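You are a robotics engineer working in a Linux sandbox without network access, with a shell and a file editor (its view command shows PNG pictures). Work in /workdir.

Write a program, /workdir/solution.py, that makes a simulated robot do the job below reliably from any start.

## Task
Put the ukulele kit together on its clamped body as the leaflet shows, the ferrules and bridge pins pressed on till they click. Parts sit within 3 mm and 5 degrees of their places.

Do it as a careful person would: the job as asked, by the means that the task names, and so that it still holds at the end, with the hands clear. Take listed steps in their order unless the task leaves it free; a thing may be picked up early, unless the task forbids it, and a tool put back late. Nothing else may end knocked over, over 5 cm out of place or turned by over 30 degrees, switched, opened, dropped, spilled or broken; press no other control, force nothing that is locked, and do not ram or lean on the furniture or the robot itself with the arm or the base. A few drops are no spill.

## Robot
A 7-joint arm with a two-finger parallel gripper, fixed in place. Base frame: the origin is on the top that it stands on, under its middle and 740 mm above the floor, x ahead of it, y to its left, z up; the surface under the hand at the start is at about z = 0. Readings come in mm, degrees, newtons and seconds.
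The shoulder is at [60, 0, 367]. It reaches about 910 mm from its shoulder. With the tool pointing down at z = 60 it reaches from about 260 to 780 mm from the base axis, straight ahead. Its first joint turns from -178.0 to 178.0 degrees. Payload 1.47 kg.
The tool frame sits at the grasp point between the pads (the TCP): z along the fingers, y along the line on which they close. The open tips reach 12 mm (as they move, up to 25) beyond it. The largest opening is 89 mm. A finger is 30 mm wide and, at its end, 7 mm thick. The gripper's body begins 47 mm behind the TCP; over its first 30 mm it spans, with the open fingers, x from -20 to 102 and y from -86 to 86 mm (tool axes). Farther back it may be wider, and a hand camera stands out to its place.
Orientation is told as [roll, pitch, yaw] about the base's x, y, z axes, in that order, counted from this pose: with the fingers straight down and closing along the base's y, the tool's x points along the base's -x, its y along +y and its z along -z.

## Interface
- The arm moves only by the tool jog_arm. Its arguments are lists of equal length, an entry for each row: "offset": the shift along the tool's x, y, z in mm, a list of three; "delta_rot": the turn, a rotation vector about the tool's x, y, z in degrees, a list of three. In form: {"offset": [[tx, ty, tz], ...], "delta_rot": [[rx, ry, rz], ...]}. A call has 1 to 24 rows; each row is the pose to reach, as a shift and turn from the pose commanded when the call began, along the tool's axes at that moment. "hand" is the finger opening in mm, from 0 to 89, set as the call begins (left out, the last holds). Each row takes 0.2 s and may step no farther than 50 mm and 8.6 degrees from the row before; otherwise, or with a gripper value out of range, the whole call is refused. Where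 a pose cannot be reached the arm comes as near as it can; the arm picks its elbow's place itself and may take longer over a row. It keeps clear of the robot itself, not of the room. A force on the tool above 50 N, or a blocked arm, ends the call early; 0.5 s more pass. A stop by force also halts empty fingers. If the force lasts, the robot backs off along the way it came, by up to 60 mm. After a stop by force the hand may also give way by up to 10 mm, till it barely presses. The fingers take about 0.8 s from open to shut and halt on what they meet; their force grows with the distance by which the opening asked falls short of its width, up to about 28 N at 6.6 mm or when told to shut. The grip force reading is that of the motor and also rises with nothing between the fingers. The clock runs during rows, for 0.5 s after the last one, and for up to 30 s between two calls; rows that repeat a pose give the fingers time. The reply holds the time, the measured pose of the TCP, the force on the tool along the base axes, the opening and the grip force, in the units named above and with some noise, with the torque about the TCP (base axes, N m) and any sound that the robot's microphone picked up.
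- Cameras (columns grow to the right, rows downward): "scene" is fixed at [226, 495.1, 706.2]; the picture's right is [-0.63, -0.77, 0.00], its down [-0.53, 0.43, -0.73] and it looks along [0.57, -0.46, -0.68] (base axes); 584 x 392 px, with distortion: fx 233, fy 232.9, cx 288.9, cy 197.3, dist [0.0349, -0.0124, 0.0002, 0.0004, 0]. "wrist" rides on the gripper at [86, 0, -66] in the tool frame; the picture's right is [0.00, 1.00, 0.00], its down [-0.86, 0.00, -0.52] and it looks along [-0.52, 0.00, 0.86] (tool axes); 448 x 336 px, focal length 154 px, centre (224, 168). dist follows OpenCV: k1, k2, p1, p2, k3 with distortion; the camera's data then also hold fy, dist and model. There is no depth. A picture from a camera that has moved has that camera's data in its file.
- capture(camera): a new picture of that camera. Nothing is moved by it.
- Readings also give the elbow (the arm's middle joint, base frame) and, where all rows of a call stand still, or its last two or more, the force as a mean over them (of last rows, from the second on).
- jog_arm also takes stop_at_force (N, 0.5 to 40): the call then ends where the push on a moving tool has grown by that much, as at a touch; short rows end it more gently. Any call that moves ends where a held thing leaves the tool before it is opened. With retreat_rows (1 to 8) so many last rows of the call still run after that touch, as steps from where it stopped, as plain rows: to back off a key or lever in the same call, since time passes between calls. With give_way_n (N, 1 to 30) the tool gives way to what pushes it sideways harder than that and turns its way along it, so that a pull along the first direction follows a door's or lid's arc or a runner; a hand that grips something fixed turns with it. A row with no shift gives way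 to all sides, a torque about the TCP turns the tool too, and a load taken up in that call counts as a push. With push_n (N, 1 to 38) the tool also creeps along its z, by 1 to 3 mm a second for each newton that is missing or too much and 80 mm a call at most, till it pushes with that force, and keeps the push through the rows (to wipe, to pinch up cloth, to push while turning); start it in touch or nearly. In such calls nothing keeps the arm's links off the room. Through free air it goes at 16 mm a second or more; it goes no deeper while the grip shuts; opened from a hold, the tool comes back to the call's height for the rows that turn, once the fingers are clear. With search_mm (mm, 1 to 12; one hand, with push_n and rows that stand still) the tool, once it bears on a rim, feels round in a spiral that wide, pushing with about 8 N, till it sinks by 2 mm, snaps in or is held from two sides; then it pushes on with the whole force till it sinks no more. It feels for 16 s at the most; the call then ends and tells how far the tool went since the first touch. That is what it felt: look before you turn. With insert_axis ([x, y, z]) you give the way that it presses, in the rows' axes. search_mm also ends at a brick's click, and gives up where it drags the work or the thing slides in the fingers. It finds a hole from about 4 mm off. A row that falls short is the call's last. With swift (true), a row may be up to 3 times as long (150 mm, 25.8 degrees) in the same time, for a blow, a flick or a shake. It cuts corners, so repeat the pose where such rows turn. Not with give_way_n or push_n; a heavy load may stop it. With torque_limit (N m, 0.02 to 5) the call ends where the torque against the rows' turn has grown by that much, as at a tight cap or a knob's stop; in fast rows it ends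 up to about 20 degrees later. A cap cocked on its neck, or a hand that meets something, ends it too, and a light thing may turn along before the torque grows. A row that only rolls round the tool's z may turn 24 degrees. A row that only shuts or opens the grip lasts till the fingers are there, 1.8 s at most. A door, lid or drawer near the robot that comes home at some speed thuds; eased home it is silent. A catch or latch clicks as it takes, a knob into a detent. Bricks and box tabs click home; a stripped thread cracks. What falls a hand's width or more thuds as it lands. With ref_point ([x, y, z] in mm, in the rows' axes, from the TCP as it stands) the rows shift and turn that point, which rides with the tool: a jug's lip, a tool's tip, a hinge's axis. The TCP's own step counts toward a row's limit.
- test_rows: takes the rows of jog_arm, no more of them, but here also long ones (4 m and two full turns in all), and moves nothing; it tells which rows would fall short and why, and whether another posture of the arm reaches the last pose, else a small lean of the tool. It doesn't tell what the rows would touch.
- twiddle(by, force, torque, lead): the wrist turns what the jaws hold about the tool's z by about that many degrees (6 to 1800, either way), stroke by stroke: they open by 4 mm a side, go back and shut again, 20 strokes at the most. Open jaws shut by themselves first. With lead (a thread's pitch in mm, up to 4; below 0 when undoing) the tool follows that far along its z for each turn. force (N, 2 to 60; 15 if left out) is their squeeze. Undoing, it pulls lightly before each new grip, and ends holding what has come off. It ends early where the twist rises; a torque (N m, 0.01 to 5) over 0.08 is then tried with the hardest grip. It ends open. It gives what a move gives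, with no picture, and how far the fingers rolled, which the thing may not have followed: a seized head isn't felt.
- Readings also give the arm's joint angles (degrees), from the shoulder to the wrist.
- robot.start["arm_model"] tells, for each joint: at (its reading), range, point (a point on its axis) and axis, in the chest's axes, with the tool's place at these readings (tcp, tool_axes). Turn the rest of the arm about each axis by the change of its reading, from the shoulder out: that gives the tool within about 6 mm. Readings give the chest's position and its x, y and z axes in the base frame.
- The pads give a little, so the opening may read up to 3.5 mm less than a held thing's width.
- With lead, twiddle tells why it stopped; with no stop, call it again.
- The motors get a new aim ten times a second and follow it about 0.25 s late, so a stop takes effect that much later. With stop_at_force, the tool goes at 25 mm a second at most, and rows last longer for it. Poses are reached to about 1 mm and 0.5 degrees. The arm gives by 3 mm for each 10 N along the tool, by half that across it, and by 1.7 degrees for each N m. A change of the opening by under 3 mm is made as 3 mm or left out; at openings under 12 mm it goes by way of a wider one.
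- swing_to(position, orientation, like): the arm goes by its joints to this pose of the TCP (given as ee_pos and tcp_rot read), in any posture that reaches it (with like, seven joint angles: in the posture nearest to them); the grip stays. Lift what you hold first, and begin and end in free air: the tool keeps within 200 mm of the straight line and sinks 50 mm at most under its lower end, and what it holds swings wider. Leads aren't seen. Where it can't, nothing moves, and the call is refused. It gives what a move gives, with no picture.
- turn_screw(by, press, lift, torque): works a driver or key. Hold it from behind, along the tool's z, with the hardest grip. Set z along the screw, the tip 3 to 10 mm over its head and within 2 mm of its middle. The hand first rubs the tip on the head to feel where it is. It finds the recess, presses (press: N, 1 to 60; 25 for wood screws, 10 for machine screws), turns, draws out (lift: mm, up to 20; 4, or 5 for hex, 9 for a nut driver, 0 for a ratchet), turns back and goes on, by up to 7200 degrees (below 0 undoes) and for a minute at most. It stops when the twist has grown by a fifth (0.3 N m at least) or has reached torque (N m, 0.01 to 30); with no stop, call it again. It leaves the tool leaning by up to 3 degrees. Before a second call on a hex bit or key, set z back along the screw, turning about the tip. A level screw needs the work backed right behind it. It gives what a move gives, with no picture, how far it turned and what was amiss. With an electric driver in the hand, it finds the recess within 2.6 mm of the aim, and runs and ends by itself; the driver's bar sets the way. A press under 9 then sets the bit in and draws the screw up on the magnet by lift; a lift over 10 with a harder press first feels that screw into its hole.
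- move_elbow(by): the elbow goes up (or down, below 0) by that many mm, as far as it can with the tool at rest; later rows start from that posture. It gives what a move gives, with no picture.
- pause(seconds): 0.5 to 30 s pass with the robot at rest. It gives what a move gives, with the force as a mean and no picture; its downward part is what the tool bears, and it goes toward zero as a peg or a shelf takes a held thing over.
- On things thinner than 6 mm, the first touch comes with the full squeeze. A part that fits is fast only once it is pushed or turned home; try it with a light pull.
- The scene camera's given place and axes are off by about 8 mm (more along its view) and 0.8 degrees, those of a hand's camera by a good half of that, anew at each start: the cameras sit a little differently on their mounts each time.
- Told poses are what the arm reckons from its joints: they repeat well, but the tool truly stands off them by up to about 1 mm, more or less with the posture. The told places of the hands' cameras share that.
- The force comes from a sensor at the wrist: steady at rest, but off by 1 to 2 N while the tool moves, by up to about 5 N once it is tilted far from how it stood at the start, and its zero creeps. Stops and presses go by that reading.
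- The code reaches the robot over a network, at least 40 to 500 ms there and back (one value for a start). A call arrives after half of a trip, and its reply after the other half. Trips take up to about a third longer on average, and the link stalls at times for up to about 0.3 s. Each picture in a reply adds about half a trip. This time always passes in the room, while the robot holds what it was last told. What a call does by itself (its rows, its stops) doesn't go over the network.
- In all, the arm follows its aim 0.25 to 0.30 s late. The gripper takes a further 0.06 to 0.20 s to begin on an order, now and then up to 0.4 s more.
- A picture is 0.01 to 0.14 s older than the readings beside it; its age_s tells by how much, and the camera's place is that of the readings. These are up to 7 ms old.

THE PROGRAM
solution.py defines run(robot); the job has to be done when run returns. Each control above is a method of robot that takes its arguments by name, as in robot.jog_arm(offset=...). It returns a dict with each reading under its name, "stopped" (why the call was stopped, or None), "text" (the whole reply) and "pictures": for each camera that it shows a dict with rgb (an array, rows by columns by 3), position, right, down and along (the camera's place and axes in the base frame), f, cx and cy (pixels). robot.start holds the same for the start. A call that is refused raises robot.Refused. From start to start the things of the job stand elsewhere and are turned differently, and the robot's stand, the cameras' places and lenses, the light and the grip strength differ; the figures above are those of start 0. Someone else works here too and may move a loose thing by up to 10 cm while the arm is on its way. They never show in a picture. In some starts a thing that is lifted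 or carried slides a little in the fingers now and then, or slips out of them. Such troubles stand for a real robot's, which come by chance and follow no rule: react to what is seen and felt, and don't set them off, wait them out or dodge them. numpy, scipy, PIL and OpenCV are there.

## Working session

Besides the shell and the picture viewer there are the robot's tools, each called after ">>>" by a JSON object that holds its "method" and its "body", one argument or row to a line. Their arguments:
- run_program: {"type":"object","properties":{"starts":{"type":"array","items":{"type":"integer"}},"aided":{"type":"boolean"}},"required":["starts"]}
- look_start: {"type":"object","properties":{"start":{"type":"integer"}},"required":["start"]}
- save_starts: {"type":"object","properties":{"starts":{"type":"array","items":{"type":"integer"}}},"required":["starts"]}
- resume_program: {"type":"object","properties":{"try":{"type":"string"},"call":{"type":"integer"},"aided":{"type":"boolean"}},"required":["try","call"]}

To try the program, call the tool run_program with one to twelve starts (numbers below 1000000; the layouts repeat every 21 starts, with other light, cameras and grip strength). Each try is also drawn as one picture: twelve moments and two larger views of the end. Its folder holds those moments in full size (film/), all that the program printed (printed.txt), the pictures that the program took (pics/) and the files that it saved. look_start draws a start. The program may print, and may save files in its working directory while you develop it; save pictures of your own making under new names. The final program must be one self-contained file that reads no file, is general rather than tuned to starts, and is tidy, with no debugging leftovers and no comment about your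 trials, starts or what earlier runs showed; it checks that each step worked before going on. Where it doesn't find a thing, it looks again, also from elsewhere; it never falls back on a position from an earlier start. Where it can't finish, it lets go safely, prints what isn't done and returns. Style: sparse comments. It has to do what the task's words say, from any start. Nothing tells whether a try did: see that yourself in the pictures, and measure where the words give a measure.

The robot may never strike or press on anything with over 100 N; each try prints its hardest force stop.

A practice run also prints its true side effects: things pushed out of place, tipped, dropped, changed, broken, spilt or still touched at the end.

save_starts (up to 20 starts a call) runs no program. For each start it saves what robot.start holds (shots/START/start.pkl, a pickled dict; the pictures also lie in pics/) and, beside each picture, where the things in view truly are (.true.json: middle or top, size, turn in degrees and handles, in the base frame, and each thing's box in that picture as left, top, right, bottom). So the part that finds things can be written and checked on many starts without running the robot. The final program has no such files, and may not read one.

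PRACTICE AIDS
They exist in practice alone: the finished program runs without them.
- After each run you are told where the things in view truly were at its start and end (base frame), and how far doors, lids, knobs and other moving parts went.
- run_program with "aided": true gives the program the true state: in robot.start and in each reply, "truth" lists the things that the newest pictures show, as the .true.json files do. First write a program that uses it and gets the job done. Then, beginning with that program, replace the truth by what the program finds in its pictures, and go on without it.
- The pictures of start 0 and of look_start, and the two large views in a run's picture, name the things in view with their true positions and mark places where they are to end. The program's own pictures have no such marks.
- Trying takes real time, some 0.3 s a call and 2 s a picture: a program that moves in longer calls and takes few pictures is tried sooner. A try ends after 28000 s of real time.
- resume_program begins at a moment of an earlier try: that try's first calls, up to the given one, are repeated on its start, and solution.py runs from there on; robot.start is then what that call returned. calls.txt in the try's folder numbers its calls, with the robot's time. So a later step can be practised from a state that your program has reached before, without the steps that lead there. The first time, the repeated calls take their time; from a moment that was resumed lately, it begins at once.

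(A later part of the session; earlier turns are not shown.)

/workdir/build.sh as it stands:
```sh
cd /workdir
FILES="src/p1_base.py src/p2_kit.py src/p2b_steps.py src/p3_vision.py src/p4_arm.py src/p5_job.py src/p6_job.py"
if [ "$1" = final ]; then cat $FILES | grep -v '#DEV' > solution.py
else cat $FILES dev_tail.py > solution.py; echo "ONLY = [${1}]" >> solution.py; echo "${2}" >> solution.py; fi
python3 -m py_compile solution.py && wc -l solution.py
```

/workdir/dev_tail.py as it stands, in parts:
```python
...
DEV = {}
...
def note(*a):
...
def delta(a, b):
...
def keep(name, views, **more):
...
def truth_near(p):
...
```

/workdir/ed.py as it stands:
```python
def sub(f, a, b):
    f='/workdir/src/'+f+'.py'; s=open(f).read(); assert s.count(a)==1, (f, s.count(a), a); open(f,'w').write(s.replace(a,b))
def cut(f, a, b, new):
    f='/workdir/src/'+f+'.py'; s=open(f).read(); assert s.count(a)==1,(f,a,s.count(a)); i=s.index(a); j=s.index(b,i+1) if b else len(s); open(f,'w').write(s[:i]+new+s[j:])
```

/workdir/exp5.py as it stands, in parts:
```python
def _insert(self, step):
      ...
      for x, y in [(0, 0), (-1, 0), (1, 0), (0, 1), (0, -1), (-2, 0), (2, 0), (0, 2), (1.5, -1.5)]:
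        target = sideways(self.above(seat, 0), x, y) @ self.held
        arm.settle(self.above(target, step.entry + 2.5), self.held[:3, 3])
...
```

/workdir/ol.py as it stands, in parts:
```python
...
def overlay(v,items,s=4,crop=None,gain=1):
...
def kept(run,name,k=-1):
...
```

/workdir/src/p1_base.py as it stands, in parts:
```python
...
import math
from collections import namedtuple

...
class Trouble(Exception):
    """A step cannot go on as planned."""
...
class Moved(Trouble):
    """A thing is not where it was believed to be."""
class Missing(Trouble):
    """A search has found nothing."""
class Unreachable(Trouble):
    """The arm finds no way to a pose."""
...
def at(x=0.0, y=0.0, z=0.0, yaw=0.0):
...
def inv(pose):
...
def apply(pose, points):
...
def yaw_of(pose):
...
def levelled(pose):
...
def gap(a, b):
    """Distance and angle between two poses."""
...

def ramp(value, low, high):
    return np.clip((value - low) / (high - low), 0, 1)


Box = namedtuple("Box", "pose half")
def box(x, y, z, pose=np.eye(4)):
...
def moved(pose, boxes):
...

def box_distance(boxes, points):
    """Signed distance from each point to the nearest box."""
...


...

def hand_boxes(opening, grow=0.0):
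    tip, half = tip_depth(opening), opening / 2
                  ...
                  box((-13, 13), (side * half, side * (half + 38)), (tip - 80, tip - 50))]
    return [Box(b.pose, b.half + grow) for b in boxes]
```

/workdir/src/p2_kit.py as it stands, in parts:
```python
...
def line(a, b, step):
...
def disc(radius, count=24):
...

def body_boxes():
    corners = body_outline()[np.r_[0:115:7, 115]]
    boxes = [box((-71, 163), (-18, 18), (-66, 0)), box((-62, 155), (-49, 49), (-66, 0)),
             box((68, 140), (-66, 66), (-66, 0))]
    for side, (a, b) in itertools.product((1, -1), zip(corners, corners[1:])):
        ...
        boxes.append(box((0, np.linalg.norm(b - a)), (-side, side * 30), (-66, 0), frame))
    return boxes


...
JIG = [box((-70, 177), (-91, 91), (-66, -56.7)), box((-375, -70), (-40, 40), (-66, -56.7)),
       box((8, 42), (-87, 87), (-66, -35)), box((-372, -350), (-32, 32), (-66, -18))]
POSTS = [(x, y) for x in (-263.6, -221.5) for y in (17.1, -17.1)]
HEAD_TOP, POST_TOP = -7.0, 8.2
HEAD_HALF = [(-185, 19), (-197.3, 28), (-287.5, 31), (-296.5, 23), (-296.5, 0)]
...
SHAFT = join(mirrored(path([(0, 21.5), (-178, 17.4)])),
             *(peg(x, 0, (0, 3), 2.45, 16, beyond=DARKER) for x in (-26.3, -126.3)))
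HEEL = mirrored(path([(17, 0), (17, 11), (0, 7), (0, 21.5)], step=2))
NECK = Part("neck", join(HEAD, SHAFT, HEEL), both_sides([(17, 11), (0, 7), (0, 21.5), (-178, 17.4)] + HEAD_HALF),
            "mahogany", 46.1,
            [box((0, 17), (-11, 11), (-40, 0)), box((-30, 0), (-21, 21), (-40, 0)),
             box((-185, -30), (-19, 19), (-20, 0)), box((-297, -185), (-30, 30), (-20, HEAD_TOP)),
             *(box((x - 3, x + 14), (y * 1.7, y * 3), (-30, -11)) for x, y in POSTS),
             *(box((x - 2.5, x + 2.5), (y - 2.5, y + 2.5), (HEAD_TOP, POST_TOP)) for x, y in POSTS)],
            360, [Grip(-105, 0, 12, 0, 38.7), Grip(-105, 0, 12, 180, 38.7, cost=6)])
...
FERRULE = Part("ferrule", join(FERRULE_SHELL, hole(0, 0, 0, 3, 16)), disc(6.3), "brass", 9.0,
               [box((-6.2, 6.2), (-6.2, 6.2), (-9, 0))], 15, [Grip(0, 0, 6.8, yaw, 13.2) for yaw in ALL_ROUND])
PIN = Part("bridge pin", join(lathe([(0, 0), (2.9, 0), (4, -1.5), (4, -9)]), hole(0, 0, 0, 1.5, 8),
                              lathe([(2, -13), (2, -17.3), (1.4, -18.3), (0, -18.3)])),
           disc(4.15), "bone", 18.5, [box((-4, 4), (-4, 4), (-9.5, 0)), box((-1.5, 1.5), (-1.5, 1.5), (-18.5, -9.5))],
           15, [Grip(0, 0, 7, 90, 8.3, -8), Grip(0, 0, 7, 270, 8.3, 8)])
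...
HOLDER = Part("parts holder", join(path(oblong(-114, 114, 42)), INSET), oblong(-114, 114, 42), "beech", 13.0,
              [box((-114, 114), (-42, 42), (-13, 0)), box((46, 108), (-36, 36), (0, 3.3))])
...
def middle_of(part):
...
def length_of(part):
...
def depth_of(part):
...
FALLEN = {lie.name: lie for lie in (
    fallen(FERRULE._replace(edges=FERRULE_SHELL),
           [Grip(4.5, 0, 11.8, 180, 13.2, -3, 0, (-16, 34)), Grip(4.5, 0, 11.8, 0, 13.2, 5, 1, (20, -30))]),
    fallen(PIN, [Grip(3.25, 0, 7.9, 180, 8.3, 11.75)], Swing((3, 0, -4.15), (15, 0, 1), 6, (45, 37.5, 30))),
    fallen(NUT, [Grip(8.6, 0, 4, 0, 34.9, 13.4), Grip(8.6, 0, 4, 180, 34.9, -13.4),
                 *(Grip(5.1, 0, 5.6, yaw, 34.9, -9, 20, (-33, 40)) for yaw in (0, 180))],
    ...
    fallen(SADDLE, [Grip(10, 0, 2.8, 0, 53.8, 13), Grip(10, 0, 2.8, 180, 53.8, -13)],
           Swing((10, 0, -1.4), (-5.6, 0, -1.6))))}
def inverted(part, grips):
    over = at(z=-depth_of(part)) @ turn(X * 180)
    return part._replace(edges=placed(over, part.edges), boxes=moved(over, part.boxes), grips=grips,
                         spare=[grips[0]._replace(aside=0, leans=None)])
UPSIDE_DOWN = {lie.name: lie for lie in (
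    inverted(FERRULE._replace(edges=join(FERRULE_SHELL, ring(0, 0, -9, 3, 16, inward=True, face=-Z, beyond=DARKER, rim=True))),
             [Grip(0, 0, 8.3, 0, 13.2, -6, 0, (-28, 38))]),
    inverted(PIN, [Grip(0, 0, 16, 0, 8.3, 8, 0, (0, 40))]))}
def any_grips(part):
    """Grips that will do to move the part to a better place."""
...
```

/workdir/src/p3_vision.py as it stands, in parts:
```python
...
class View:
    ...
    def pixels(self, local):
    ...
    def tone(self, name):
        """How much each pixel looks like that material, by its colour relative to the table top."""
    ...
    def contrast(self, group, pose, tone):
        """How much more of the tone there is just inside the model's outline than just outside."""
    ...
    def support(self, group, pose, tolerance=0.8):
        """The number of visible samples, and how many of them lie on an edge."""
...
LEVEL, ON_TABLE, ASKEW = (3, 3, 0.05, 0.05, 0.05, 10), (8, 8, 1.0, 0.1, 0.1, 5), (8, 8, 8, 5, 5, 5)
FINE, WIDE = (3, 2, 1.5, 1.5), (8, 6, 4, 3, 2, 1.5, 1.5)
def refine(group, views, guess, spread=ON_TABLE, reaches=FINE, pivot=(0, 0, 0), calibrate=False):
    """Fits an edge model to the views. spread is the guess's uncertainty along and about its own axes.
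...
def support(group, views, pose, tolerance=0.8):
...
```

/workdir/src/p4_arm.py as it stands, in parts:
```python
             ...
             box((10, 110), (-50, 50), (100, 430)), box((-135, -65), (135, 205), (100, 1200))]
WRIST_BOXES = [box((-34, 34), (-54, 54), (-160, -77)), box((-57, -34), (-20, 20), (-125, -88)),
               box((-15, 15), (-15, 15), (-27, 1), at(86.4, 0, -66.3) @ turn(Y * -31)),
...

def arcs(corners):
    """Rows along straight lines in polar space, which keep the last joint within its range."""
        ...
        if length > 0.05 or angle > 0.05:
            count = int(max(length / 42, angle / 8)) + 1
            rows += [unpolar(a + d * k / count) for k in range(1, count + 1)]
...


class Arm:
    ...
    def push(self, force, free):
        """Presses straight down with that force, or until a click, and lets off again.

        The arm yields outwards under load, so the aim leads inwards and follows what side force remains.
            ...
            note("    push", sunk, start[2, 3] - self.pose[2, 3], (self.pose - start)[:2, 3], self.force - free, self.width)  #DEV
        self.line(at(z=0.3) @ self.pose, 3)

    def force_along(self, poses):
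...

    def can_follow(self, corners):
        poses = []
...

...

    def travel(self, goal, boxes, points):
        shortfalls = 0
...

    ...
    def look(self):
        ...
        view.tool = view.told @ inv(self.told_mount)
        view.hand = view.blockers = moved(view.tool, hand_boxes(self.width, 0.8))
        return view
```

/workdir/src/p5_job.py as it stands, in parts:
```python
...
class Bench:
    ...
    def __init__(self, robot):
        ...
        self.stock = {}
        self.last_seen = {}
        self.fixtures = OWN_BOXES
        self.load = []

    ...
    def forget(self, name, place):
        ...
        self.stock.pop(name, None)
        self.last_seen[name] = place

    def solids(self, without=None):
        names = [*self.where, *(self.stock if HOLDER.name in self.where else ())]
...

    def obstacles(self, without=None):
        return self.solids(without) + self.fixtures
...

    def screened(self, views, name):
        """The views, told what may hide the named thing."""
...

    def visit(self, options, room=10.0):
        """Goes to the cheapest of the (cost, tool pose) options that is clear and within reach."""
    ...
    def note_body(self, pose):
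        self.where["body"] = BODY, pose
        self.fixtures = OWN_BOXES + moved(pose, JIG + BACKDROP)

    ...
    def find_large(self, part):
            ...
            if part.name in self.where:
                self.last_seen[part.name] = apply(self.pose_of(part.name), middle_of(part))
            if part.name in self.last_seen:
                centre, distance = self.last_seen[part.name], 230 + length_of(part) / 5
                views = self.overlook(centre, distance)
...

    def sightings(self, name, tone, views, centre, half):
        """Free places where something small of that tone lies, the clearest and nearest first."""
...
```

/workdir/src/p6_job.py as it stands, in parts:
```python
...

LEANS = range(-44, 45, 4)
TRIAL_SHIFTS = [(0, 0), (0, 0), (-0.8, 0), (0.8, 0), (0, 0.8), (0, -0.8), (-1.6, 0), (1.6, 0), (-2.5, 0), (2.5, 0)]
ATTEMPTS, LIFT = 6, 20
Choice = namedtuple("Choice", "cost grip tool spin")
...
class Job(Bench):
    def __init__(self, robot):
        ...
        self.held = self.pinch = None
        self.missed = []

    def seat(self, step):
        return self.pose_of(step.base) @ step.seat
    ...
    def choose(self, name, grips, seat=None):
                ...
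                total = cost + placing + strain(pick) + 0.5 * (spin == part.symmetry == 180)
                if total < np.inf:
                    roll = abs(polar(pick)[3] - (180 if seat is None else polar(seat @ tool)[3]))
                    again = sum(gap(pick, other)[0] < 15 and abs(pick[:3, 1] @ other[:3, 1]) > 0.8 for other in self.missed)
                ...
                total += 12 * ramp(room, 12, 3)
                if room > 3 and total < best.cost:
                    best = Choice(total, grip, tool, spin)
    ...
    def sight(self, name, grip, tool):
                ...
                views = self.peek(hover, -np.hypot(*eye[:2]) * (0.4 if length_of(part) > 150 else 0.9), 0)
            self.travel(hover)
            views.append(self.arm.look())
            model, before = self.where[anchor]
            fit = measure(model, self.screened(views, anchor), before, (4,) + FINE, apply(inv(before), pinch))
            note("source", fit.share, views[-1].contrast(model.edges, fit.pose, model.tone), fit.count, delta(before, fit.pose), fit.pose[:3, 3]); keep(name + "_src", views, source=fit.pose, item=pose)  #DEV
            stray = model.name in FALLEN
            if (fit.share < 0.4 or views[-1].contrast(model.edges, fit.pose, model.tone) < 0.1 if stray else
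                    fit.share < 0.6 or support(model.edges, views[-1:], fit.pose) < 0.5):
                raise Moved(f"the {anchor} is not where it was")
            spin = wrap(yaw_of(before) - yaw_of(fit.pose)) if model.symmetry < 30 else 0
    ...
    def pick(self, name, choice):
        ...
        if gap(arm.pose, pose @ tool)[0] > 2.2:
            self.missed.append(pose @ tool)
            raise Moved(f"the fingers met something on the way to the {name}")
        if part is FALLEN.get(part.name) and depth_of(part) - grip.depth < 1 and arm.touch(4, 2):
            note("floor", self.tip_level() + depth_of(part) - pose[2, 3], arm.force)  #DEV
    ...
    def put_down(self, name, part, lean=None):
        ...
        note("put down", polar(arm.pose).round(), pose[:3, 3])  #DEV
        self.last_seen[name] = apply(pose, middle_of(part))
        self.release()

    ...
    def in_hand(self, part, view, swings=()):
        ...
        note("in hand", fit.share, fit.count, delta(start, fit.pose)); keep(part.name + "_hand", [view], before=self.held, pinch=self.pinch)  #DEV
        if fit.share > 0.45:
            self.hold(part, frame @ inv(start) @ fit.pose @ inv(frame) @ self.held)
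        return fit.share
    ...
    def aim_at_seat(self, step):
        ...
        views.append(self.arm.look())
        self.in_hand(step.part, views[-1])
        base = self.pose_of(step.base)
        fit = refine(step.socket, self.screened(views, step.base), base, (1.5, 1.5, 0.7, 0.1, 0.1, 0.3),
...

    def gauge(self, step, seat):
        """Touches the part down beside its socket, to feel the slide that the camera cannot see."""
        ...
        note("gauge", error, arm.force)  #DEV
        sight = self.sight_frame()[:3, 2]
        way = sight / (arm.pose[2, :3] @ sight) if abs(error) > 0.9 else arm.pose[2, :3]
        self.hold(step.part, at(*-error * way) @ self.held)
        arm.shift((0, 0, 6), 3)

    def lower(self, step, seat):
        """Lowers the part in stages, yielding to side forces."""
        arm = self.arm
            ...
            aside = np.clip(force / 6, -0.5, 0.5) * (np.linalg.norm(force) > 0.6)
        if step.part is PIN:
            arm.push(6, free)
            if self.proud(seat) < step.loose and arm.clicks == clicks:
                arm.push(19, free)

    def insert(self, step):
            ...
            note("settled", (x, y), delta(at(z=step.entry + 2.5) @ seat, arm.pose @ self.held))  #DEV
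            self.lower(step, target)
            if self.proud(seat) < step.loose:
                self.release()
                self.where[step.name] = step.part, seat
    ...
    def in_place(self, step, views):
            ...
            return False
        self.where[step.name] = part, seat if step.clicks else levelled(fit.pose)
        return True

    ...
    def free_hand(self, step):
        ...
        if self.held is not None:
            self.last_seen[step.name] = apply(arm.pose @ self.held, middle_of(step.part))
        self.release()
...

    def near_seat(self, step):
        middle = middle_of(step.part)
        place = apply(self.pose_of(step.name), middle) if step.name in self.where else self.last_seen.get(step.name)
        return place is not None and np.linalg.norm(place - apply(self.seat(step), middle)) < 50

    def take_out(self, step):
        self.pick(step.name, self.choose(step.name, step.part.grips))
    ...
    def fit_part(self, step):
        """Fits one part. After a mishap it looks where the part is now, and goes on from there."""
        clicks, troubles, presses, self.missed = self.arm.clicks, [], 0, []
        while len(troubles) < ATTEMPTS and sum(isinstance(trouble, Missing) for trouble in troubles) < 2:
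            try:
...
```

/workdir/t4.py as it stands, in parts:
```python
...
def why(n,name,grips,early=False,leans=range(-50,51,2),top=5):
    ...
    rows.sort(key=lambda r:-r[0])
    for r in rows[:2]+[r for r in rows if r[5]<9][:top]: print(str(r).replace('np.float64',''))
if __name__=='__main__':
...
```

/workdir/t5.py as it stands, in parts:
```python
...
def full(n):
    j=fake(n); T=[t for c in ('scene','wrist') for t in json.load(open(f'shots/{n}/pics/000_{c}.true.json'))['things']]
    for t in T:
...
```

```bash
cd /workdir && cp -r src src_old3 && cat > e1.py <<'EOF'
from ed import *
# dowels
sub('p2_kit','''             box((68, 140), (-66, 66), (-66, 0))]''','''             box((68, 140), (-66, 66), (-66, 0)), *(stud(107.1, y, (0, 6)) for y in (34, -34))]''')
sub('p2_kit','''def body_boxes():''','''def stud(x, y, heights):
    return box((x - 2.5, x + 2.5), (y - 2.5, y + 2.5), heights)


def body_boxes():''')
sub('p2_kit','''             *(box((x - 2.5, x + 2.5), (y - 2.5, y + 2.5), (HEAD_TOP, POST_TOP)) for x, y in POSTS)],''',
'''             *(stud(x, y, (HEAD_TOP, POST_TOP)) for x, y in POSTS), *(stud(x, 0, (0, 3)) for x in NECK_DOWELS)],''')
sub('p2_kit','''HEAD_TOP, POST_TOP = -7.0, 8.2''','''NECK_DOWELS = (-26.3, -126.3)
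HEAD_TOP, POST_TOP = -7.0, 8.2''')
sub('p2_kit','''for x in (-26.3, -126.3)))''','''for x in NECK_DOWELS))''')
sub('p2_kit','''(-5.6, 0, -1.6))))}
def inverted''','''(-5.6, 0, -1.6))))}


def inverted''')
sub('p1_base','''def box_distance(''','''def grown(boxes, margin):
    return [Box(b.pose, b.half + margin) for b in boxes]


def box_distance(''')
sub('p1_base','''def hand_boxes(opening, grow=0.0):''','''def hand_boxes(opening):''')
sub('p1_base','''    return [Box(b.pose, b.half + grow) for b in boxes]''','''    return boxes''')
sub('p4_arm','''moved(view.tool, hand_boxes(self.width, 0.8))''','''moved(view.tool, grown(hand_boxes(self.width), 0.8))''')

# arm
sub('p4_arm','''WRIST_BOXES =''','''KEEP_OUT = grown(OWN_BOXES[:1], 10) + OWN_BOXES[1:]
WRIST_BOXES =''')
sub('p4_arm','''def arcs(corners):''','''def arcs(corners, step=42.0):''')
sub('p4_arm','''int(max(length / 42, angle / 8)) + 1''','''int(max(length, angle * 5.25) / step) + 1''')
sub('p4_arm','''        """Presses straight down with that force, or until a click, and lets off again.
''','''        """Presses straight down with that force, or until a click, lets off again and tells how far it went.
''')
sub('p4_arm','''        self.line(at(z=0.3) @ self.pose, 3)
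''','''        travel = start[2, 3] - self.pose[2, 3]
        self.line(at(z=0.3) @ self.pose, 3)
        return travel
''')
cut('p4_arm','''    def can_follow(self, corners):''','''    def travel(self''','''    def verdict(self, poses):
        try:
            return self.listen(self.robot.test_rows(**self.rows_for(poses)))["text"]
        except self.robot.Refused:
            return "every row is in reach"

    def can_follow(self, corners):
        poses = []
        for a, b in zip(corners, corners[1:]):
            count = int(max(abs(b[0] - a[0]) / 30, abs(b[0] + b[3] - a[0] - a[3]) / 60)) + 1
            poses += [unpolar(a + (b - a) * k / count) for k in range(1, count + 1)]
        return "every row is in reach" in self.verdict(poses[:24])

    def can_reach(self, pose):
        """Whether some posture keeps the arm clear of itself there."""
        near_base = box_distance(OWN_BOXES, apply(pose, hand_cloud(self.width))).min() < 50
        return not near_base or "no clear posture" not in self.verdict([pose])

    def route(self, goal, boxes, points):
        """The lowest clear way to the goal, as polar corners."""
        a, b = self.here(), polar(goal)
        ends = min(clearance(boxes, points, pose) for pose in (self.aim, goal))
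        lowest = min((points @ pose[2, :3]).min() for pose in (self.aim, goal))
        far = np.linalg.norm(self.aim[:2, 3] - goal[:2, 3]) > 110
        base = max(a[2], b[2], 85 - lowest if far else 0)
        best, least = (-np.inf, None), min(2, ends - 5)
        slants = (0, 20, 45, 90) if min(a[1], b[1]) < 280 else (0,)
        for rise, detour, slant in itertools.product((0, 25, 60, 110, 170), (None, (230, 660), (330, 330)), slants):
            high = [np.r_[p[0], p[1] + slant * (p[1] < 280), base + rise, p[3:]] for p in (a, b)]
            if detour:
                high[1:1] = [np.r_[p[0], np.clip(p[1], *detour), p[2:4], 0, 0] for p in high]
            corners, room = [a, *high, b], ends
            strained = sum(strain(pose) == np.inf for pose in arcs(corners)[2:-2])
            for pose in arcs(corners, 60) + arcs(corners, 18):
                room = min(room, clearance(boxes, points, pose))
                if room < least or min(room, 15) - 3 * strained <= best[0]:
                    break
            else:
                if room >= min(15, ends - 0.5) and not strained:
                    return corners
                best = min(room, 15) - 3 * strained, corners
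        if best[1] is None:
            raise Unreachable("there is no clear way")
        return best[1]

''')

# bench
sub('p5_job','''        self.last_seen = {}
        self.fixtures = OWN_BOXES
''','''        self.trail = defaultdict(list)
        self.blanks = []
        self.fixtures = KEEP_OUT
''')
sub('p1_base','from collections import namedtuple','from collections import defaultdict, namedtuple')
sub('p5_job','''        self.last_seen[name] = place
''','''        self.trail[name].append(place)
''')
sub('p5_job','''self.fixtures = OWN_BOXES + moved(pose, JIG + BACKDROP)''','''self.fixtures = KEEP_OUT + moved(pose, JIG + BACKDROP)''')
cut('p5_job','''    def screened(self''','''    def visit(''','''    def screened(self, views, name, margin=0.0):
        """The views, told what may hide the named thing."""
        alike = [other for other in self.known(name) if self.thing(other)[0].tone in ("bone", "brass")]
        halos = grown([b for other in alike for b in self.boxes_of(other)], margin) if margin else []
        for view in views:
            load = moved(view.tool, grown(self.load, 2)) if view.hand else []
            view.blockers = view.hand + load + self.solids(name) + halos + OWN_BOXES
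        return views

''')
cut('p5_job','''    def solids(self''','''    def obstacles(''','''    def known(self, without=None):
        return [name for name in [*self.where, *(self.stock if HOLDER.name in self.where else ())] if name != without]

    def boxes_of(self, name):
        part, pose = self.thing(name)
        return moved(pose, part.boxes)

    def centre_of(self, name):
        part, pose = self.thing(name)
        return apply(pose, middle_of(part))

    def solids(self, without=None):
        return [b for name in self.known(without) for b in self.boxes_of(name)]

''')
sub('p5_job','''                self.last_seen[part.name] = apply(self.pose_of(part.name), middle_of(part))
            if part.name in self.last_seen:
                centre, distance = self.last_seen[part.name], 230 + length_of(part) / 5''','''                self.trail[part.name].append(self.centre_of(part.name))
            if self.trail[part.name]:
                centre, distance = self.trail[part.name][-1], 230 + length_of(part) / 5''')
cut('p5_job','''    def sightings(self''',None,'''    def sightings(self, name, part, views, centre, half):
        """Free places where something small of the part's tone lies, the clearest and nearest first."""
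        boxes, found, levels = self.obstacles(name), [], [0]
        for top in sorted(b.pose[2, 3] + b.half[2] for b in boxes if min(b.half[:2]) > 14):
            if levels[-1] + 2.5 < top < 78:
                levels.append(top)
        self.screened(views, name, 2)
        for level, height in itertools.product(levels, (4, 14) if part is PIN else (4,)):
            score = specks(part.tone, views, at(*centre[:2], level + height), (half, half)) - (height > 4) * 0.05
            rows, columns = np.nonzero((score > 0.1) & (score == cv2.dilate(score, np.ones((7, 7)))))
            places = np.c_[centre[0] - half + 2 * columns, centre[1] - half + 2 * rows, level + 4 + 0 * rows]
            borne = box_distance(boxes, places - 5 * Z) < 1 if level else True
            possible = borne & (box_distance(boxes, places) > 1.2)
            merit = score[rows, columns] - np.linalg.norm(places[:, :2] - centre[:2], axis=1) / 2000
            found += zip(merit[possible], places[possible])
        return distinct([place for _, place in sorted(found, key=lambda f: -f[0])], 6)

    def make_out(self, part, views, place):
        """Tries each way that the small part can lie there: (merit, (lie, pose)) of the best."""
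        best = 0, None
        for lie in [part] + [lies[part.name] for lies in (FALLEN, UPSIDE_DOWN) if part.name in lies]:
            middle, frame = lie.boxes[0].pose[:3, 3] * (1, 1, 0), at(*place[:2], place[2] - 4 + depth_of(lie))
            if length_of(part) > 30:
                lower = at(z=-depth_of(lie) / 2)
                start = inv(lower) @ candidates(lie, views, lower @ frame, (40, 40), 1, 1, 5)[0][1]
                guesses = [start @ at(*middle, yaw) @ at(*-middle) for yaw in (0, -6, 6)]
            else:
                guesses = [frame @ at(yaw=yaw) @ at(*-middle) for yaw in range(0, lie.symmetry, 20)]
            for guess in guesses:
                fit = refine(lie.edges, views, guess, LEVEL, (4,) + FINE, middle)
                contrasts = np.array([view.contrast(lie.edges, fit.pose, lie.tone) for view in views])
                if (contrasts > 0.18).sum() > 1:
                    blanks = sum(np.linalg.norm(apply(fit.pose, middle) - blank) < 10 for blank in self.blanks)
                    merit = (fit.share + fit.close + np.nanmean(contrasts)) / 3 - 0.04 * blanks
                    if DEV.get("verbose"): note("      ", lie is part, lie is UPSIDE_DOWN.get(part.name), round(yaw_of(fit.pose)), round(merit, 2), round(fit.share, 2), round(fit.close, 2), contrasts)  #DEV
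                    best = max(best, (merit, (lie, levelled(fit.pose))), key=lambda option: option[0])
        note("make out", place, best[0], best[1] and (best[1][0] is part, best[1][0] is UPSIDE_DOWN.get(part.name), best[1][1][:3, 3], round(yaw_of(best[1][1]))), truth_near(place)); keep("small" + part.name, views, place=place, truth=truth_near(place))  #DEV
        return best

    def places_for(self, name, part):
        """Yields lists of places where the stray part may be: along its trail first, and then all over."""
        trail = distinct([place * (1, 1, 0) for place in self.trail[name][::-1]], 120)[:2]
        spots = sorted((apply(self.body, (x, y, -65)) for x, y in SURVEY_SPOTS), key=lambda s: np.linalg.norm(s - trail[0]))
        if self.trail[name][-1][2] < 21:
            yield [trail[0] + 4 * Z]
        for centre, distance in [*itertools.product(trail, (220, 300)), *itertools.product(spots, (300,))]:
            if DEV.get("short") and not any(centre is t for t in trail): break  #DEV
            views = self.look_round(centre, distance, 2)
            places = self.sightings(name, part, views, centre, 0.8 * distance) if views else []
            note("sightings", centre, np.array(places[:5]).round().tolist()); keep("wide" + name, views, centre=centre, boxes=[tuple(b) for b in self.obstacles(name)])  #DEV
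            yield places[:5]

    def find_small(self, name, part):
        if name in self.where:
            self.forget(name, self.centre_of(name))
        tried, best = [], (0.53, None)
        for count, places in enumerate(self.places_for(name, part)):
            for place in places:
                if best[0] < 0.68 and all(np.linalg.norm(place - other) > 14 for other in tried):
                    tried.append(place)
                    views = self.look_round(place, 140, 3)
                    for near in self.sightings(name, part, views, place, 24)[:3] if views else ():
                        if best[0] < 0.68:
                            best = max(best, self.make_out(part, views, near), key=lambda option: option[0])
            if best[0] > 0.68 - 0.05 * count and best[1]:
                break
        if best[1] is None:
            raise Missing(f"the {name} was not found")
        self.where[name] = best[1]
''')
sub('p1_base','''def ramp(''','''def distinct(points, apart):
    """The points without those that lie near an earlier one."""
    out = []
    for point in points:
        if all(np.linalg.norm(point - other) > apart for other in out):
            out.append(point)
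    return out


def ramp(''')

# job
sub('p6_job','LEANS = range(-44, 45, 4)','LEANS = range(-44, 53, 4)')
cut('p6_job','TRIAL_SHIFTS =','ATTEMPTS','''TRIAL_SHIFTS = [(0, 0), (-1.1, 0), (1.1, 0), (0, 1.1), (0, -1.1), (0, 0), (-2.2, 0), (2.2, 0), (-1.3, 1.5), (1.3, -1.5)]
''')
sub('p6_job','''        self.missed = []

''','''        self.missed, self.barred = [], []

''')
sub('p6_job','''                if total < np.inf:
''','''                if total < np.inf and all(gap(pick, other)[0] > 12 or gap(pick, other)[1] > 6 for other in self.barred):
''')
sub('p6_job','''                if room > 3 and total < best.cost:''','''                if room > 3 and total < best.cost and self.arm.can_reach(pick):''')
sub('p6_job','''            self.travel(hover)
            views.append(self.arm.look())
            model, before''','''            try:
                self.travel(hover)
            except Unreachable:
                self.barred.append(pose @ tool)
                raise
            views.append(self.arm.look())
            model, before''')
sub('p6_job','''                raise Moved(f"the {anchor} is not where it was")''','''                self.blanks.append(pinch)
                raise Moved(f"the {anchor} is not where it was")''')
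sub('p6_job','''            self.missed.append(pose @ tool)
            raise Moved(f"the fingers did not get''','''            self.missed.append(pose @ tool)
            self.blanks.append(apply(pose, (grip.x, grip.y, 0)))
            raise Moved(f"the fingers did not get''')
sub('p6_job','''        self.last_seen[name] = apply(pose, middle_of(part))
        self.release()''','''        self.trail[name].append(apply(pose, middle_of(part)))
        self.release()''')
sub('p6_job','''            self.last_seen[step.name] = apply(arm.pose @ self.held, middle_of(step.part))''','''            self.trail[step.name].append(apply(arm.pose @ self.held, middle_of(step.part)))''')
cut('p6_job','''    def near_seat(''','''    def take_out(''','''    def near_seat(self, step):
        places = [self.centre_of(step.name)] if step.name in self.where else self.trail[step.name][-1:]
        return any(np.linalg.norm(place - apply(self.seat(step), middle_of(step.part))) < 50 for place in places)

''')
sub('p6_job','''        if fit.share > 0.45:
''','''        if fit.share > max(0.45, min(support(group, [view], start) + 0.2, 0.8) * (part is PIN and not swung)):
''')
cut('p6_job','''        self.in_hand(step.part, views[-1])
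        base =''','''    def gauge(''','''        if self.in_hand(step.part, views[-1]) < 0.45 and length_of(step.part) > 60:
            raise Trouble(f"the {step.name} has shifted too far in the fingers")
        base, spread, pivot = self.pose_of(step.base), (1.5, 1.5, 0.7, 0.1, 0.1, 0.3), step.seat[:3, 3]
        fit = refine(step.socket, self.screened(views, step.base), base, spread, pivot=pivot)
        if fit.share < 0.72:
            fit = max([fit] + [refine(step.socket, views, base @ at(x, y), spread, pivot=pivot) for x, y in disc(2.5, 6)[1:]],
                      key=lambda other: other.share)
        note("socket", fit.share, fit.count, fit.doubt[:3], delta(base @ step.seat, fit.pose @ step.seat)); keep(step.name + "_sock", views, held=self.held, base=fit.pose)  #DEV
        return (fit.pose if fit.share > 0.55 else base) @ step.seat

''')
sub('p6_job','''        sight = self.sight_frame()[:3, 2]
        way = sight / (arm.pose[2, :3] @ sight) if abs(error) > 0.9 else arm.pose[2, :3]
        self.hold(step.part, at(*-error * way) @ self.held)
''','''        up, sight, noise = arm.pose[2, :3], self.sight_frame()[:3, 2], np.clip(error, -0.6, 0.8)
        self.hold(step.part, at(*-noise * up - (error - noise) * sight / (up @ sight)) @ self.held)
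''')
sub('p6_job','''        """Lowers the part in stages, yielding to side forces."""''','''        """Lowers the part in stages, yielding to side forces; False if it does not go in."""''')
sub('p6_job','''        if step.part is PIN:
            arm.push(6, free)
            if self.proud(seat) < step.loose and arm.clicks == clicks:
                arm.push(19, free)
''','''        if step.clicks and left > 1.4:
            travel = arm.push(6 if step.part is PIN else 9, free)
            if step.part is PIN and (travel > 0.7 or self.proud(seat) < step.loose) and arm.clicks == clicks:
                arm.push(19, free)
        return self.proud(seat) < step.loose or arm.clicks > clicks
''')
sub('p6_job','''self.above(seat, 0), x, y) @ self.held''','''self.above(seat, 0), x - 0.5 * (step.part is FERRULE), y) @ self.held''')
sub('p6_job','''            self.lower(step, target)
            if self.proud(seat) < step.loose:
''','''            if self.lower(step, target):
''')
sub('p6_job','''        self.where[step.name] = part, seat if step.clicks else levelled(fit.pose)
''','''        yaw = yaw_of(seat if part is NECK else fit.pose)
        self.where[step.name] = part, seat if step.clicks else at(*fit.pose[:3, 3], yaw)
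''')
sub('p6_job','''        clicks, troubles, presses, self.missed = self.arm.clicks, [], 0, []
''','''        clicks, troubles, presses = self.arm.clicks, [], 0
        self.missed, self.barred, self.blanks = [], [], []
''')
EOF
python3 e1.py && grep -n "last_seen\|hand_boxes(" src/*.py *.py | grep -v "^solution\|^e1" | cut -c1-140; cat t3.py
```

```text
src/p1_base.py:162:def hand_boxes(opening):
src/p4_arm.py:25:    palm, *fingers = hand_boxes(opening)
src/p4_arm.py:352:        view.hand = view.blockers = moved(view.tool, grown(hand_boxes(self.width), 0.8))
ol.py:12:        v.blockers=moved(v.tool,hand_boxes(89,1.5)); out.append(v)
vis.py:121:def hand_boxes(opening, grow=0.0):
from ol import *
class R: pass
def fake(n):
    r=R(); r.start=pickle.load(open(f'shots/{n}/start.pkl','rb')); j=Job(r)
    J=pickle.load(open('jig0.pkl','rb'))[n]; j.note_body(at(J[0],J[1],65.7,J[2])); return j
if __name__=='__main__':
  j=fake(3)
  for run,n,p in (('019_start3','smallsaddle',SADDLE),('019_start3','smallbridgepin1',PIN),('019_start8','smallbridgepin2',PIN)):
    d=kept(run,n,0); j.make_out('x',p,d['views'],d['place'])
  for run,n,p in [('016_start3',f'lieferrule{k}',FERRULE) for k in (1,2,3,4)]+[('016_start8',f'lieferrule{k}',FERRULE) for k in (1,2)]+[('016_start3','lienut',NUT),('016_start3','liesaddle',SADDLE)]:
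    d=kept(run,n); print(d['truth']['centre'],d['truth']['tilt'],end=' '); j.make_out('x',p,d['views'][1:4] if len(d['views'])>2 else d['views'],np.r_[d['truth']['centre'][:2],4]+(1,1,0))
  print('false ones')
  for f in sorted(glob.glob('runs/019_start3/k*_smallbridgepin1.pkl'))[1:14]:
    k=sorted(glob.glob('runs/019_start3/k*_smallbridgepin1.pkl')).index(f); d=kept('019_start3','smallbridgepin1',k); j.make_out('x',PIN,d['views'],d['place'])
  for n,l in [*FALLEN.items(),('inv',UPSIDE_DOWN)]: print(n,[len(tools_for([g])) for g in l.grips])
```

```bash
cd /workdir && sed -i "s/j.make_out('x',/j.make_out(/g; \$d" t3.py && echo "" >> t3.py && sed -i 's/hand_boxes(89,1.5)/grown(hand_boxes(89),1.5)/' ol.py && time python3 t3.py 2>&1 | sed 's/np.float64//g; s/array//g; s/  */ /g' | cut -c1-150
```

```text
make out [ 182.63 -365.78 4. ] 0.8605416180175028 (False, False, ([ 179.97, -341.81, 3.01]), -4) None
make out [ 124.93 -343.71 4. ] 0.8110498322380914 (False, False, ([ 120.85, -343.5 , 8.15]), 4) None
make out [166.89 564.26 4. ] 0.7497459601306314 (False, False, ([173.27, 566.97, 8.15]), -143) None
[50.0, -370.0, 5.0] 0 make out [ 51. -369. 4.] 0.622681316831943 (True, False, ([ 49.58, -369.79, 9. ]), 15) None
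[165.0, -370.0, 6.0] 90 make out [ 166. -369. 4.] 0.6362022767222024 (False, False, ([ 169.38, -371.84, 12.5 ]), 155) None
[324.0, -412.0, 6.0] 90 make out [ 325. -411. 4.] 0.5720981829534701 (False, False, ([ 328.39, -414.32, 12.5 ]), 158) None
[265.0, 679.0, 5.0] 180 make out [266. 680. 4.] 0.7373823270653234 (False, True, ([264.51, 679.96, 9. ]), -47) None
[241.0, -260.0, 5.0] 0 make out [ 242. -259. 4.] 0.7403753525731521 (True, False, ([ 241.1 , -259.98, 9. ]), 16) None
[366.0, -304.0, 6.0] 90 make out [ 367. -303. 4.] 0.6439614184503633 (False, False, ([ 369.79, -305.69, 12.5 ]), 144) None
[237.0, -324.0, 3.0] 90 make out [ 238. -323. 4.] 0 None None
[359.0, -378.0, 6.0] 0 make out [ 360. -377. 4.] 0.848502569780575 (True, False, ([ 358.91, -378.61, 12. ]), 141) None
false ones
make out [ 199.6 -118.2 13. ] 0.3996674998473096 (False, False, ([ 199.81, -119.77, 17.15]), 57) None
make out [ 250.33 -229.61 4. ] 0 None None
make out [ 16.45 -499.73 4. ] 0 None None
make out [137.91 464.2 13. ] 0.4192817823928699 (False, False, ([144.76, 461.19, 17.14]), -179) None
make out [159.91 456.2 17. ] 0.42291440394054464 (False, False, ([163.04, 453.54, 21.15]), 147) None
make out [137.91 464.2 13. ] 0.4466031889120738 (False, False, ([144.83, 462.81, 17.14]), -174) None
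make out [119.91 450.2 13. ] 0.4997720564303754 (False, False, ([124.89, 455.41, 17.14]), -120) None
make out [139.91 464.2 13. ] 0.42438029591327925 (False, False, ([146.98, 460.76, 17.15]), 176) None
make out [159.91 456.2 17. ] 0.40140423586082813 (False, True, ([159.41, 455.42, 31.5 ]), -8) None
make out [121.82 424.34 13. ] 0.5051330379370985 (False, False, ([119.33, 430.91, 17.14]), -56) None
make out [123.82 424.34 17. ] 0.3265185504650026 (False, False, ([125.87, 418.71, 21.15]), 90) None
make out [321.82 442.34 4. ] 0 None None
make out [368.12 120.46 4. ] 0 None None
real	0m22.995s
user	0m22.954s
sys	0m0.143s
```

```bash
cd /workdir && cat > t2.py <<'EOF'
from t3 import *
import ol
j=fake(3); d=kept('016_start3','lienut'); vs=d['views'][1:4]; print(d['truth'], len(d['views']))
lie=FALLEN['nut']; place=np.r_[d['truth']['centre'][:2],4]+(1,1,0)
frame=at(*place[:2],depth_of(lie)); lower=at(z=-depth_of(lie)/2)
c=candidates(lie,vs,lower@frame,(40,40),1,1,5); print(c[0][0],c[0][1][:3,3],yaw_of(c[0][1]))
start=inv(lower)@c[0][1]; fit=refine(lie.edges,vs,start,LEVEL,(4,)+FINE,lie.boxes[0].pose[:3,3]*(1,1,0))
print(fit.share,fit.close,[v.contrast(lie.edges,fit.pose,'bone') for v in vs])
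ims=[overlay(v,[(lie.edges,fit.pose)],4,90) for v in vs]
t=[]
for v in vs:
    uv=v.pixels(apply(inv(v.pose),place[None]))[0]; x,y=int(np.clip(uv[0]-45,0,358)),int(np.clip(uv[1]-45,0,246))
    t.append(cv2.cvtColor(cv2.resize((255*v.tone('bone')[y:y+90,x:x+90]).astype(np.uint8),None,fx=4,fy=4),cv2.COLOR_GRAY2BGR))
cv2.imwrite('v/a.png',np.vstack([np.hstack(ims),np.hstack(t)]))
EOF
python3 t2.py
```

```text
{'name': 'bone nut', 'centre': [237.0, -324.0, 3.0], 'size': [6.0, 35.0, 10.0], 'yaw': -146.0, 'tilt': 90, 'foot_top_z': [0.0, 6.0]} 5
0.0004231208295095712 [ 254.38 -353.18    2.98] -131.5102647805884
0.3072916666666667 0.19270833333333334 [np.float32(-0.023556106), np.float32(0.0), np.float32(0.0)]
```

View /workdir/v/a.png

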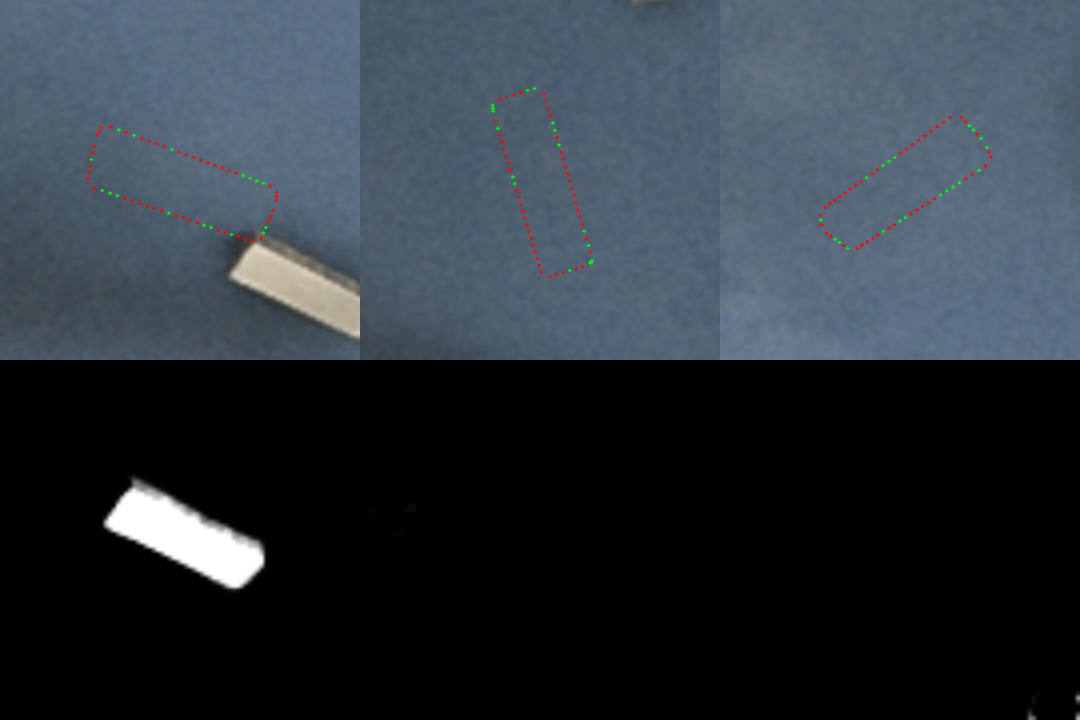

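```bash
cd /workdir && cat > t2.py <<'EOF'
from t3 import *
d=kept('016_start3','lienut'); vs=d['views']; place=np.r_[d['truth']['centre'][:2],6]
ims=[]
for v in vs:
    uv=v.pixels(apply(inv(v.pose),place[None]))[0]; im=v.rgb[:,:,::-1].astype(np.uint8).copy(); x,y=uv.round().astype(int)
    log=np.log(cv2.GaussianBlur(v.rgb,(0,0),.6)+4); hues=np.dstack([log[...,0]-log[...,2],log[...,0]-log[...,1],log.mean(2)])
    lit=hues[hues[...,2]>min(3.6,np.median(hues[...,2])-.01)]; table=lit[lit[:,0]<np.percentile(lit[:,0],3)+.15]
    print(v.rgb[y,x],hues[y,x]-np.median(table,0),np.median(table,0),v.tone('bone')[y,x])
    cv2.circle(im,(int(x),int(y)),28,(0,255,0),1); ims.append(im)
cv2.imwrite('v/a.png',np.hstack(ims[1:4]))
EOF
python3 t2.py
```

```text
[224. 214. 190.] [0.48 0.22 0.69] [-0.32 -0.17  4.67] 1.0
[184. 177. 154.] [0.5  0.21 0.45] [-0.32 -0.17  4.72] 1.0
[ 79.  94. 105.] [ 0.04  0.01 -0.07] [-0.33 -0.18  4.61] 0.0
[ 90. 109. 125.] [-0.01 -0.02  0.08] [-0.31 -0.17  4.64] 0.0
[65. 79. 94.] [-0.02 -0.01 -0.27] [-0.32 -0.17  4.7 ] 0.0
```

```bash
cd /workdir && sed -i 's/^    j=fake(n); T=/    j=fake(n); j.arm.can_reach=lambda p: box_distance(OWN_BOXES,apply(p,hand_cloud(40))).min()>13; T=/' t5.py && time python3 t5.py 11 13 14 3 && sh build.sh '' 'ATTEMPTS=5; DEV["short"]=1'
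```

```text
11  6.0  1.6  1.7  2.4  2.5  0.1 inf/11.4 11.9/6.3  0.9  0.8  0.8  0.2  0.3 inf/inf
13  0.1  0.0  1.5  0.0  1.5  1.4  1.5  2.5 inf/inf  0.0  0.9  0.0  0.9  3.1
14  0.1  0.0  2.1  0.0  1.8  1.9  0.5  2.5 inf/inf  0.0  1.4  0.8  2.3  0.3
 3  0.1  0.0  0.0  0.0  0.0 8.5/8.5  0.4  0.0  0.1  0.0  0.0  0.2  0.7  0.2
1970 solution.py
real	0m10.383s
user	0m17.148s
sys	0m0.060s
```

```bash
cd /workdir && cat runs/024_start13/log.txt | sed 's/  */ /g' | cut -c1-130 | grep -v "^$" | head -30; cat > t2.py <<'EOF'
from t5 import *
for n,name in ((13,'bridge'),(14,'bridge'),(11,'saddle'),(11,'nut')):
    j,steps=full(n); part,pose=j.thing(name); out=[]
    if n==11:
        for k in list(j.stock):
            if k!=name and k!='saddle': j.stock.pop(k)
    others=[b for b in j.obstacles(name) if not any(b is k for k in KEEP_OUT)]
    for cost,grip,tool in tools_for(any_grips(part)):
        for spin in range(0,360,part.symmetry):
            pick=pose@at(yaw=spin)@tool; hand=hand_cloud(opening_for(grip))
            if strain(pick)<np.inf and clearance(others,hand,at(z=3)@pick)>1.2:
                r=[box_distance(OWN_BOXES,apply(at(z=z)@pick,hand)).min() for z in (0,10,20)]
                out.append((r[0],r,tuple(grip)[:6],polar(pick).round(),round(strain(pick),1)))
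    print(n,name,pose[:3,3],yaw_of(pose))
    for o in sorted(out,key=lambda o:-o[0])[:7]: print('  ',np.round(o[1]),*o[2:])
EOF
python3 t2.py
```

```text
(0, 33, 7.5, 90, 29.5) -36 [ 12.00 130.00 31.00 237.00 0.00 -36.00] 3.5 0.0 would fall short: row 5 (row 5: the arm would meet the
would fall short: row 5 (row 5: the arm would meet the robot's body; short by 17.0 mm and 0.0 degrees; no clear posture reaches th
(0, 33, 7.5, 270, 29.5) 36 [ 12.00 130.00 31.00 57.00 -0.00 36.00] 3.5 4.77 would fall short: row 5 (row 5: the arm would meet the
(0, 33, 7.5, 270, 29.5) 44 [ 14.00 132.00 30.00 55.00 -0.00 44.00] 7.7 5.25 would fall short: row 5 (row 5: the arm would meet the
(0, 33, 7.5, 270, 29.5) 52 [ 15.00 134.00 29.00 54.00 -0.00 52.00] 13.0 5.49 OK
(0, 38, 7.5, 270, 29.5) 28 [ 13.00 131.00 31.00 56.00 -0.00 28.00] 0.7 3.96 would fall short: row 5 (row 5: the arm would meet the
(0, 38, 7.5, 270, 29.5) 36 [ 14.00 133.00 31.00 55.00 -0.00 36.00] 4.9 4.95 would fall short: row 5 (row 5: the arm would meet the
(0, 38, 7.5, 270, 29.5) 44 [ 15.00 135.00 30.00 54.00 -0.00 44.00] 9.5 5.38 would fall short: row 5 (row 5: the arm would meet the
(0, 38, 7.5, 270, 29.5) 52 [ 16.00 137.00 29.00 53.00 -0.00 52.00] 14.6 5.59 OK
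(0, 0, 7.5, 180, 84) 36 [ -5.00 114.00 22.00 344.00 -0.00 36.00] 14.9 5.72 would fall short: row 5 (row 5: the arm would meet the 
(0, 0, 7.5, 180, 84) 44 [ -6.00 116.00 22.00 345.00 -0.00 44.00] 31.1 5.86 OK
(0, 0, 7.5, 180, 84) 52 [ -6.00 118.00 22.00 345.00 0.00 52.00] 39.5 5.92 OK
(0, 0, 7.5, 0, 84) -36 [ -5.00 114.00 22.00 164.00 0.00 -36.00] 25.8 0.0 OK
(0, 0, 7.5, 0, 84) -28 [ -5.00 111.00 21.00 164.00 -0.00 -28.00] 18.0 0.0 OK
(0, 0, 7.5, 0, 84) -20 [ -5.00 109.00 20.00 164.00 -0.00 -20.00] 8.2 2.14 OK
13 bridge [172. -10.   9.] -21.0
   [23. 23. 19.] (0, 0, 7.5, 180, 84, 0) [ -5. 115.  22. 344.  -0.  40.] 5.8
   [21. 21. 17.] (0, 0, 7.5, 180, 84, 11) [ -5. 113.  22. 344.  -0.  40.] 5.8
   [15. 15. 15.] (0, 0, 7.5, 180, 84, 0) [ -5. 113.  22. 344.  -0.  36.] 5.7
   [13. 13. 13.] (0, 0, 7.5, 180, 84, 11) [ -5. 112.  22. 344.  -0.  36.] 5.7
   [13.  9.  5.] (0, 33, 7.5, 270, 29.5, 0) [ 15. 133.  29.  54.  -0.  52.] 5.5
   [12.  8.  4.] (0, 33, 7.5, 270, 29.5, 11) [ 14. 133.  29.  55.  -0.  52.] 5.5
   [10.  6.  3.] (0, 33, 7.5, 270, 29.5, 0) [ 14. 132.  30.  55.  -0.  48.] 5.4
14 bridge [201.  14.   9.] 1.0
   [71. 65. 59.] (0, 0, 7.5, 0, 84, 0) [  6. 143.  22. 175.  -0. -36.] 0.0
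   [70. 64. 58.] (0, 0, 7.5, 0, 84, -11) [  6. 141.  22. 175.  -0. -36.] 0.0
   [67. 64. 59.] (0, 0, 7.5, 0, 84, 0) [  6. 142.  21. 175.  -0. -32.] 0.0
   [66. 63. 57.] (0, 0, 7.5, 0, 84, -11) [  6. 140.  21. 175.  -0. -32.] 0.0
   [59. 62. 58.] (0, 0, 7.5, 0, 84, 0) [  6. 140.  21. 175.  -0. -28.] 0.0
   [57. 61. 56.] (0, 0, 7.5, 0, 84, -11) [  6. 139.  21. 175.  -0. -28.] 0.0
   [51. 56. 56.] (0, 0, 7.5, 0, 84, 0) [  6. 139.  20. 175.  -0. -24.] 0.0
11 saddle [152.  42.  25.] -137.0
   [11.  9.  9.] (0, 23, 6, 270, 3, 11) [  9. 116.  47. 304.  -0.  44.] 5.3
   [8. 8. 8.] (0, 23, 6, 270, 3, 0) [  9. 115.  48. 304.  -0.  40.] 5.2
   [7. 7. 7.] (0, 23, 6, 270, 3, 11) [ 10. 115.  48. 303.  -0.  40.] 5.2
   [5. 5. 5.] (0, 23, 6, 270, 3, 0) [ 10. 114.  48. 303.  -0.  36.] 5.0
   [4. 4. 4.] (0, 23, 6, 270, 3, 11) [ 11. 114.  48. 302.  -0.  36.] 5.0
   [ 2. -1. -1.] (0, 0, 7, 90, 3, 11) [ 18. 106.  45. 295.   0.  52.] 5.0
   [ 2. -1. -1.] (0, 0, 7, 270, 3, 11) [ 18. 106.  45. 295.   0.  52.] 5.0
11 nut [179.79  67.92  23.2 ] -137.0
   [35. 34. 34.] (0, 12, 6, 270, 5.9, 11) [ 20. 146.  44. 293.   0.  52.] 5.4
   [33. 32. 32.] (0, 12, 6, 270, 5.9, 11) [ 21. 145.  45. 292.  -0.  48.] 5.4
   [30. 29. 29.] (0, 12, 6, 270, 5.9, 11) [ 21. 144.  46. 292.  -0.  44.] 5.3
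   [28. 28. 28.] (0, 12, 6, 270, 5.9, 0) [ 21. 144.  46. 292.  -0.  40.] 5.2
   [27. 27. 27.] (0, 12, 6, 270, 5.9, 11) [ 22. 144.  46. 291.  -0.  40.] 5.2
   [25. 25. 25.] (0, 12, 6, 270, 5.9, 0) [ 22. 143.  46. 291.  -0.  36.] 5.1
   [24. 24. 24.] (0, 12, 6, 270, 5.9, 11) [ 23. 143.  46. 290.  -0.  36.] 5.0
```

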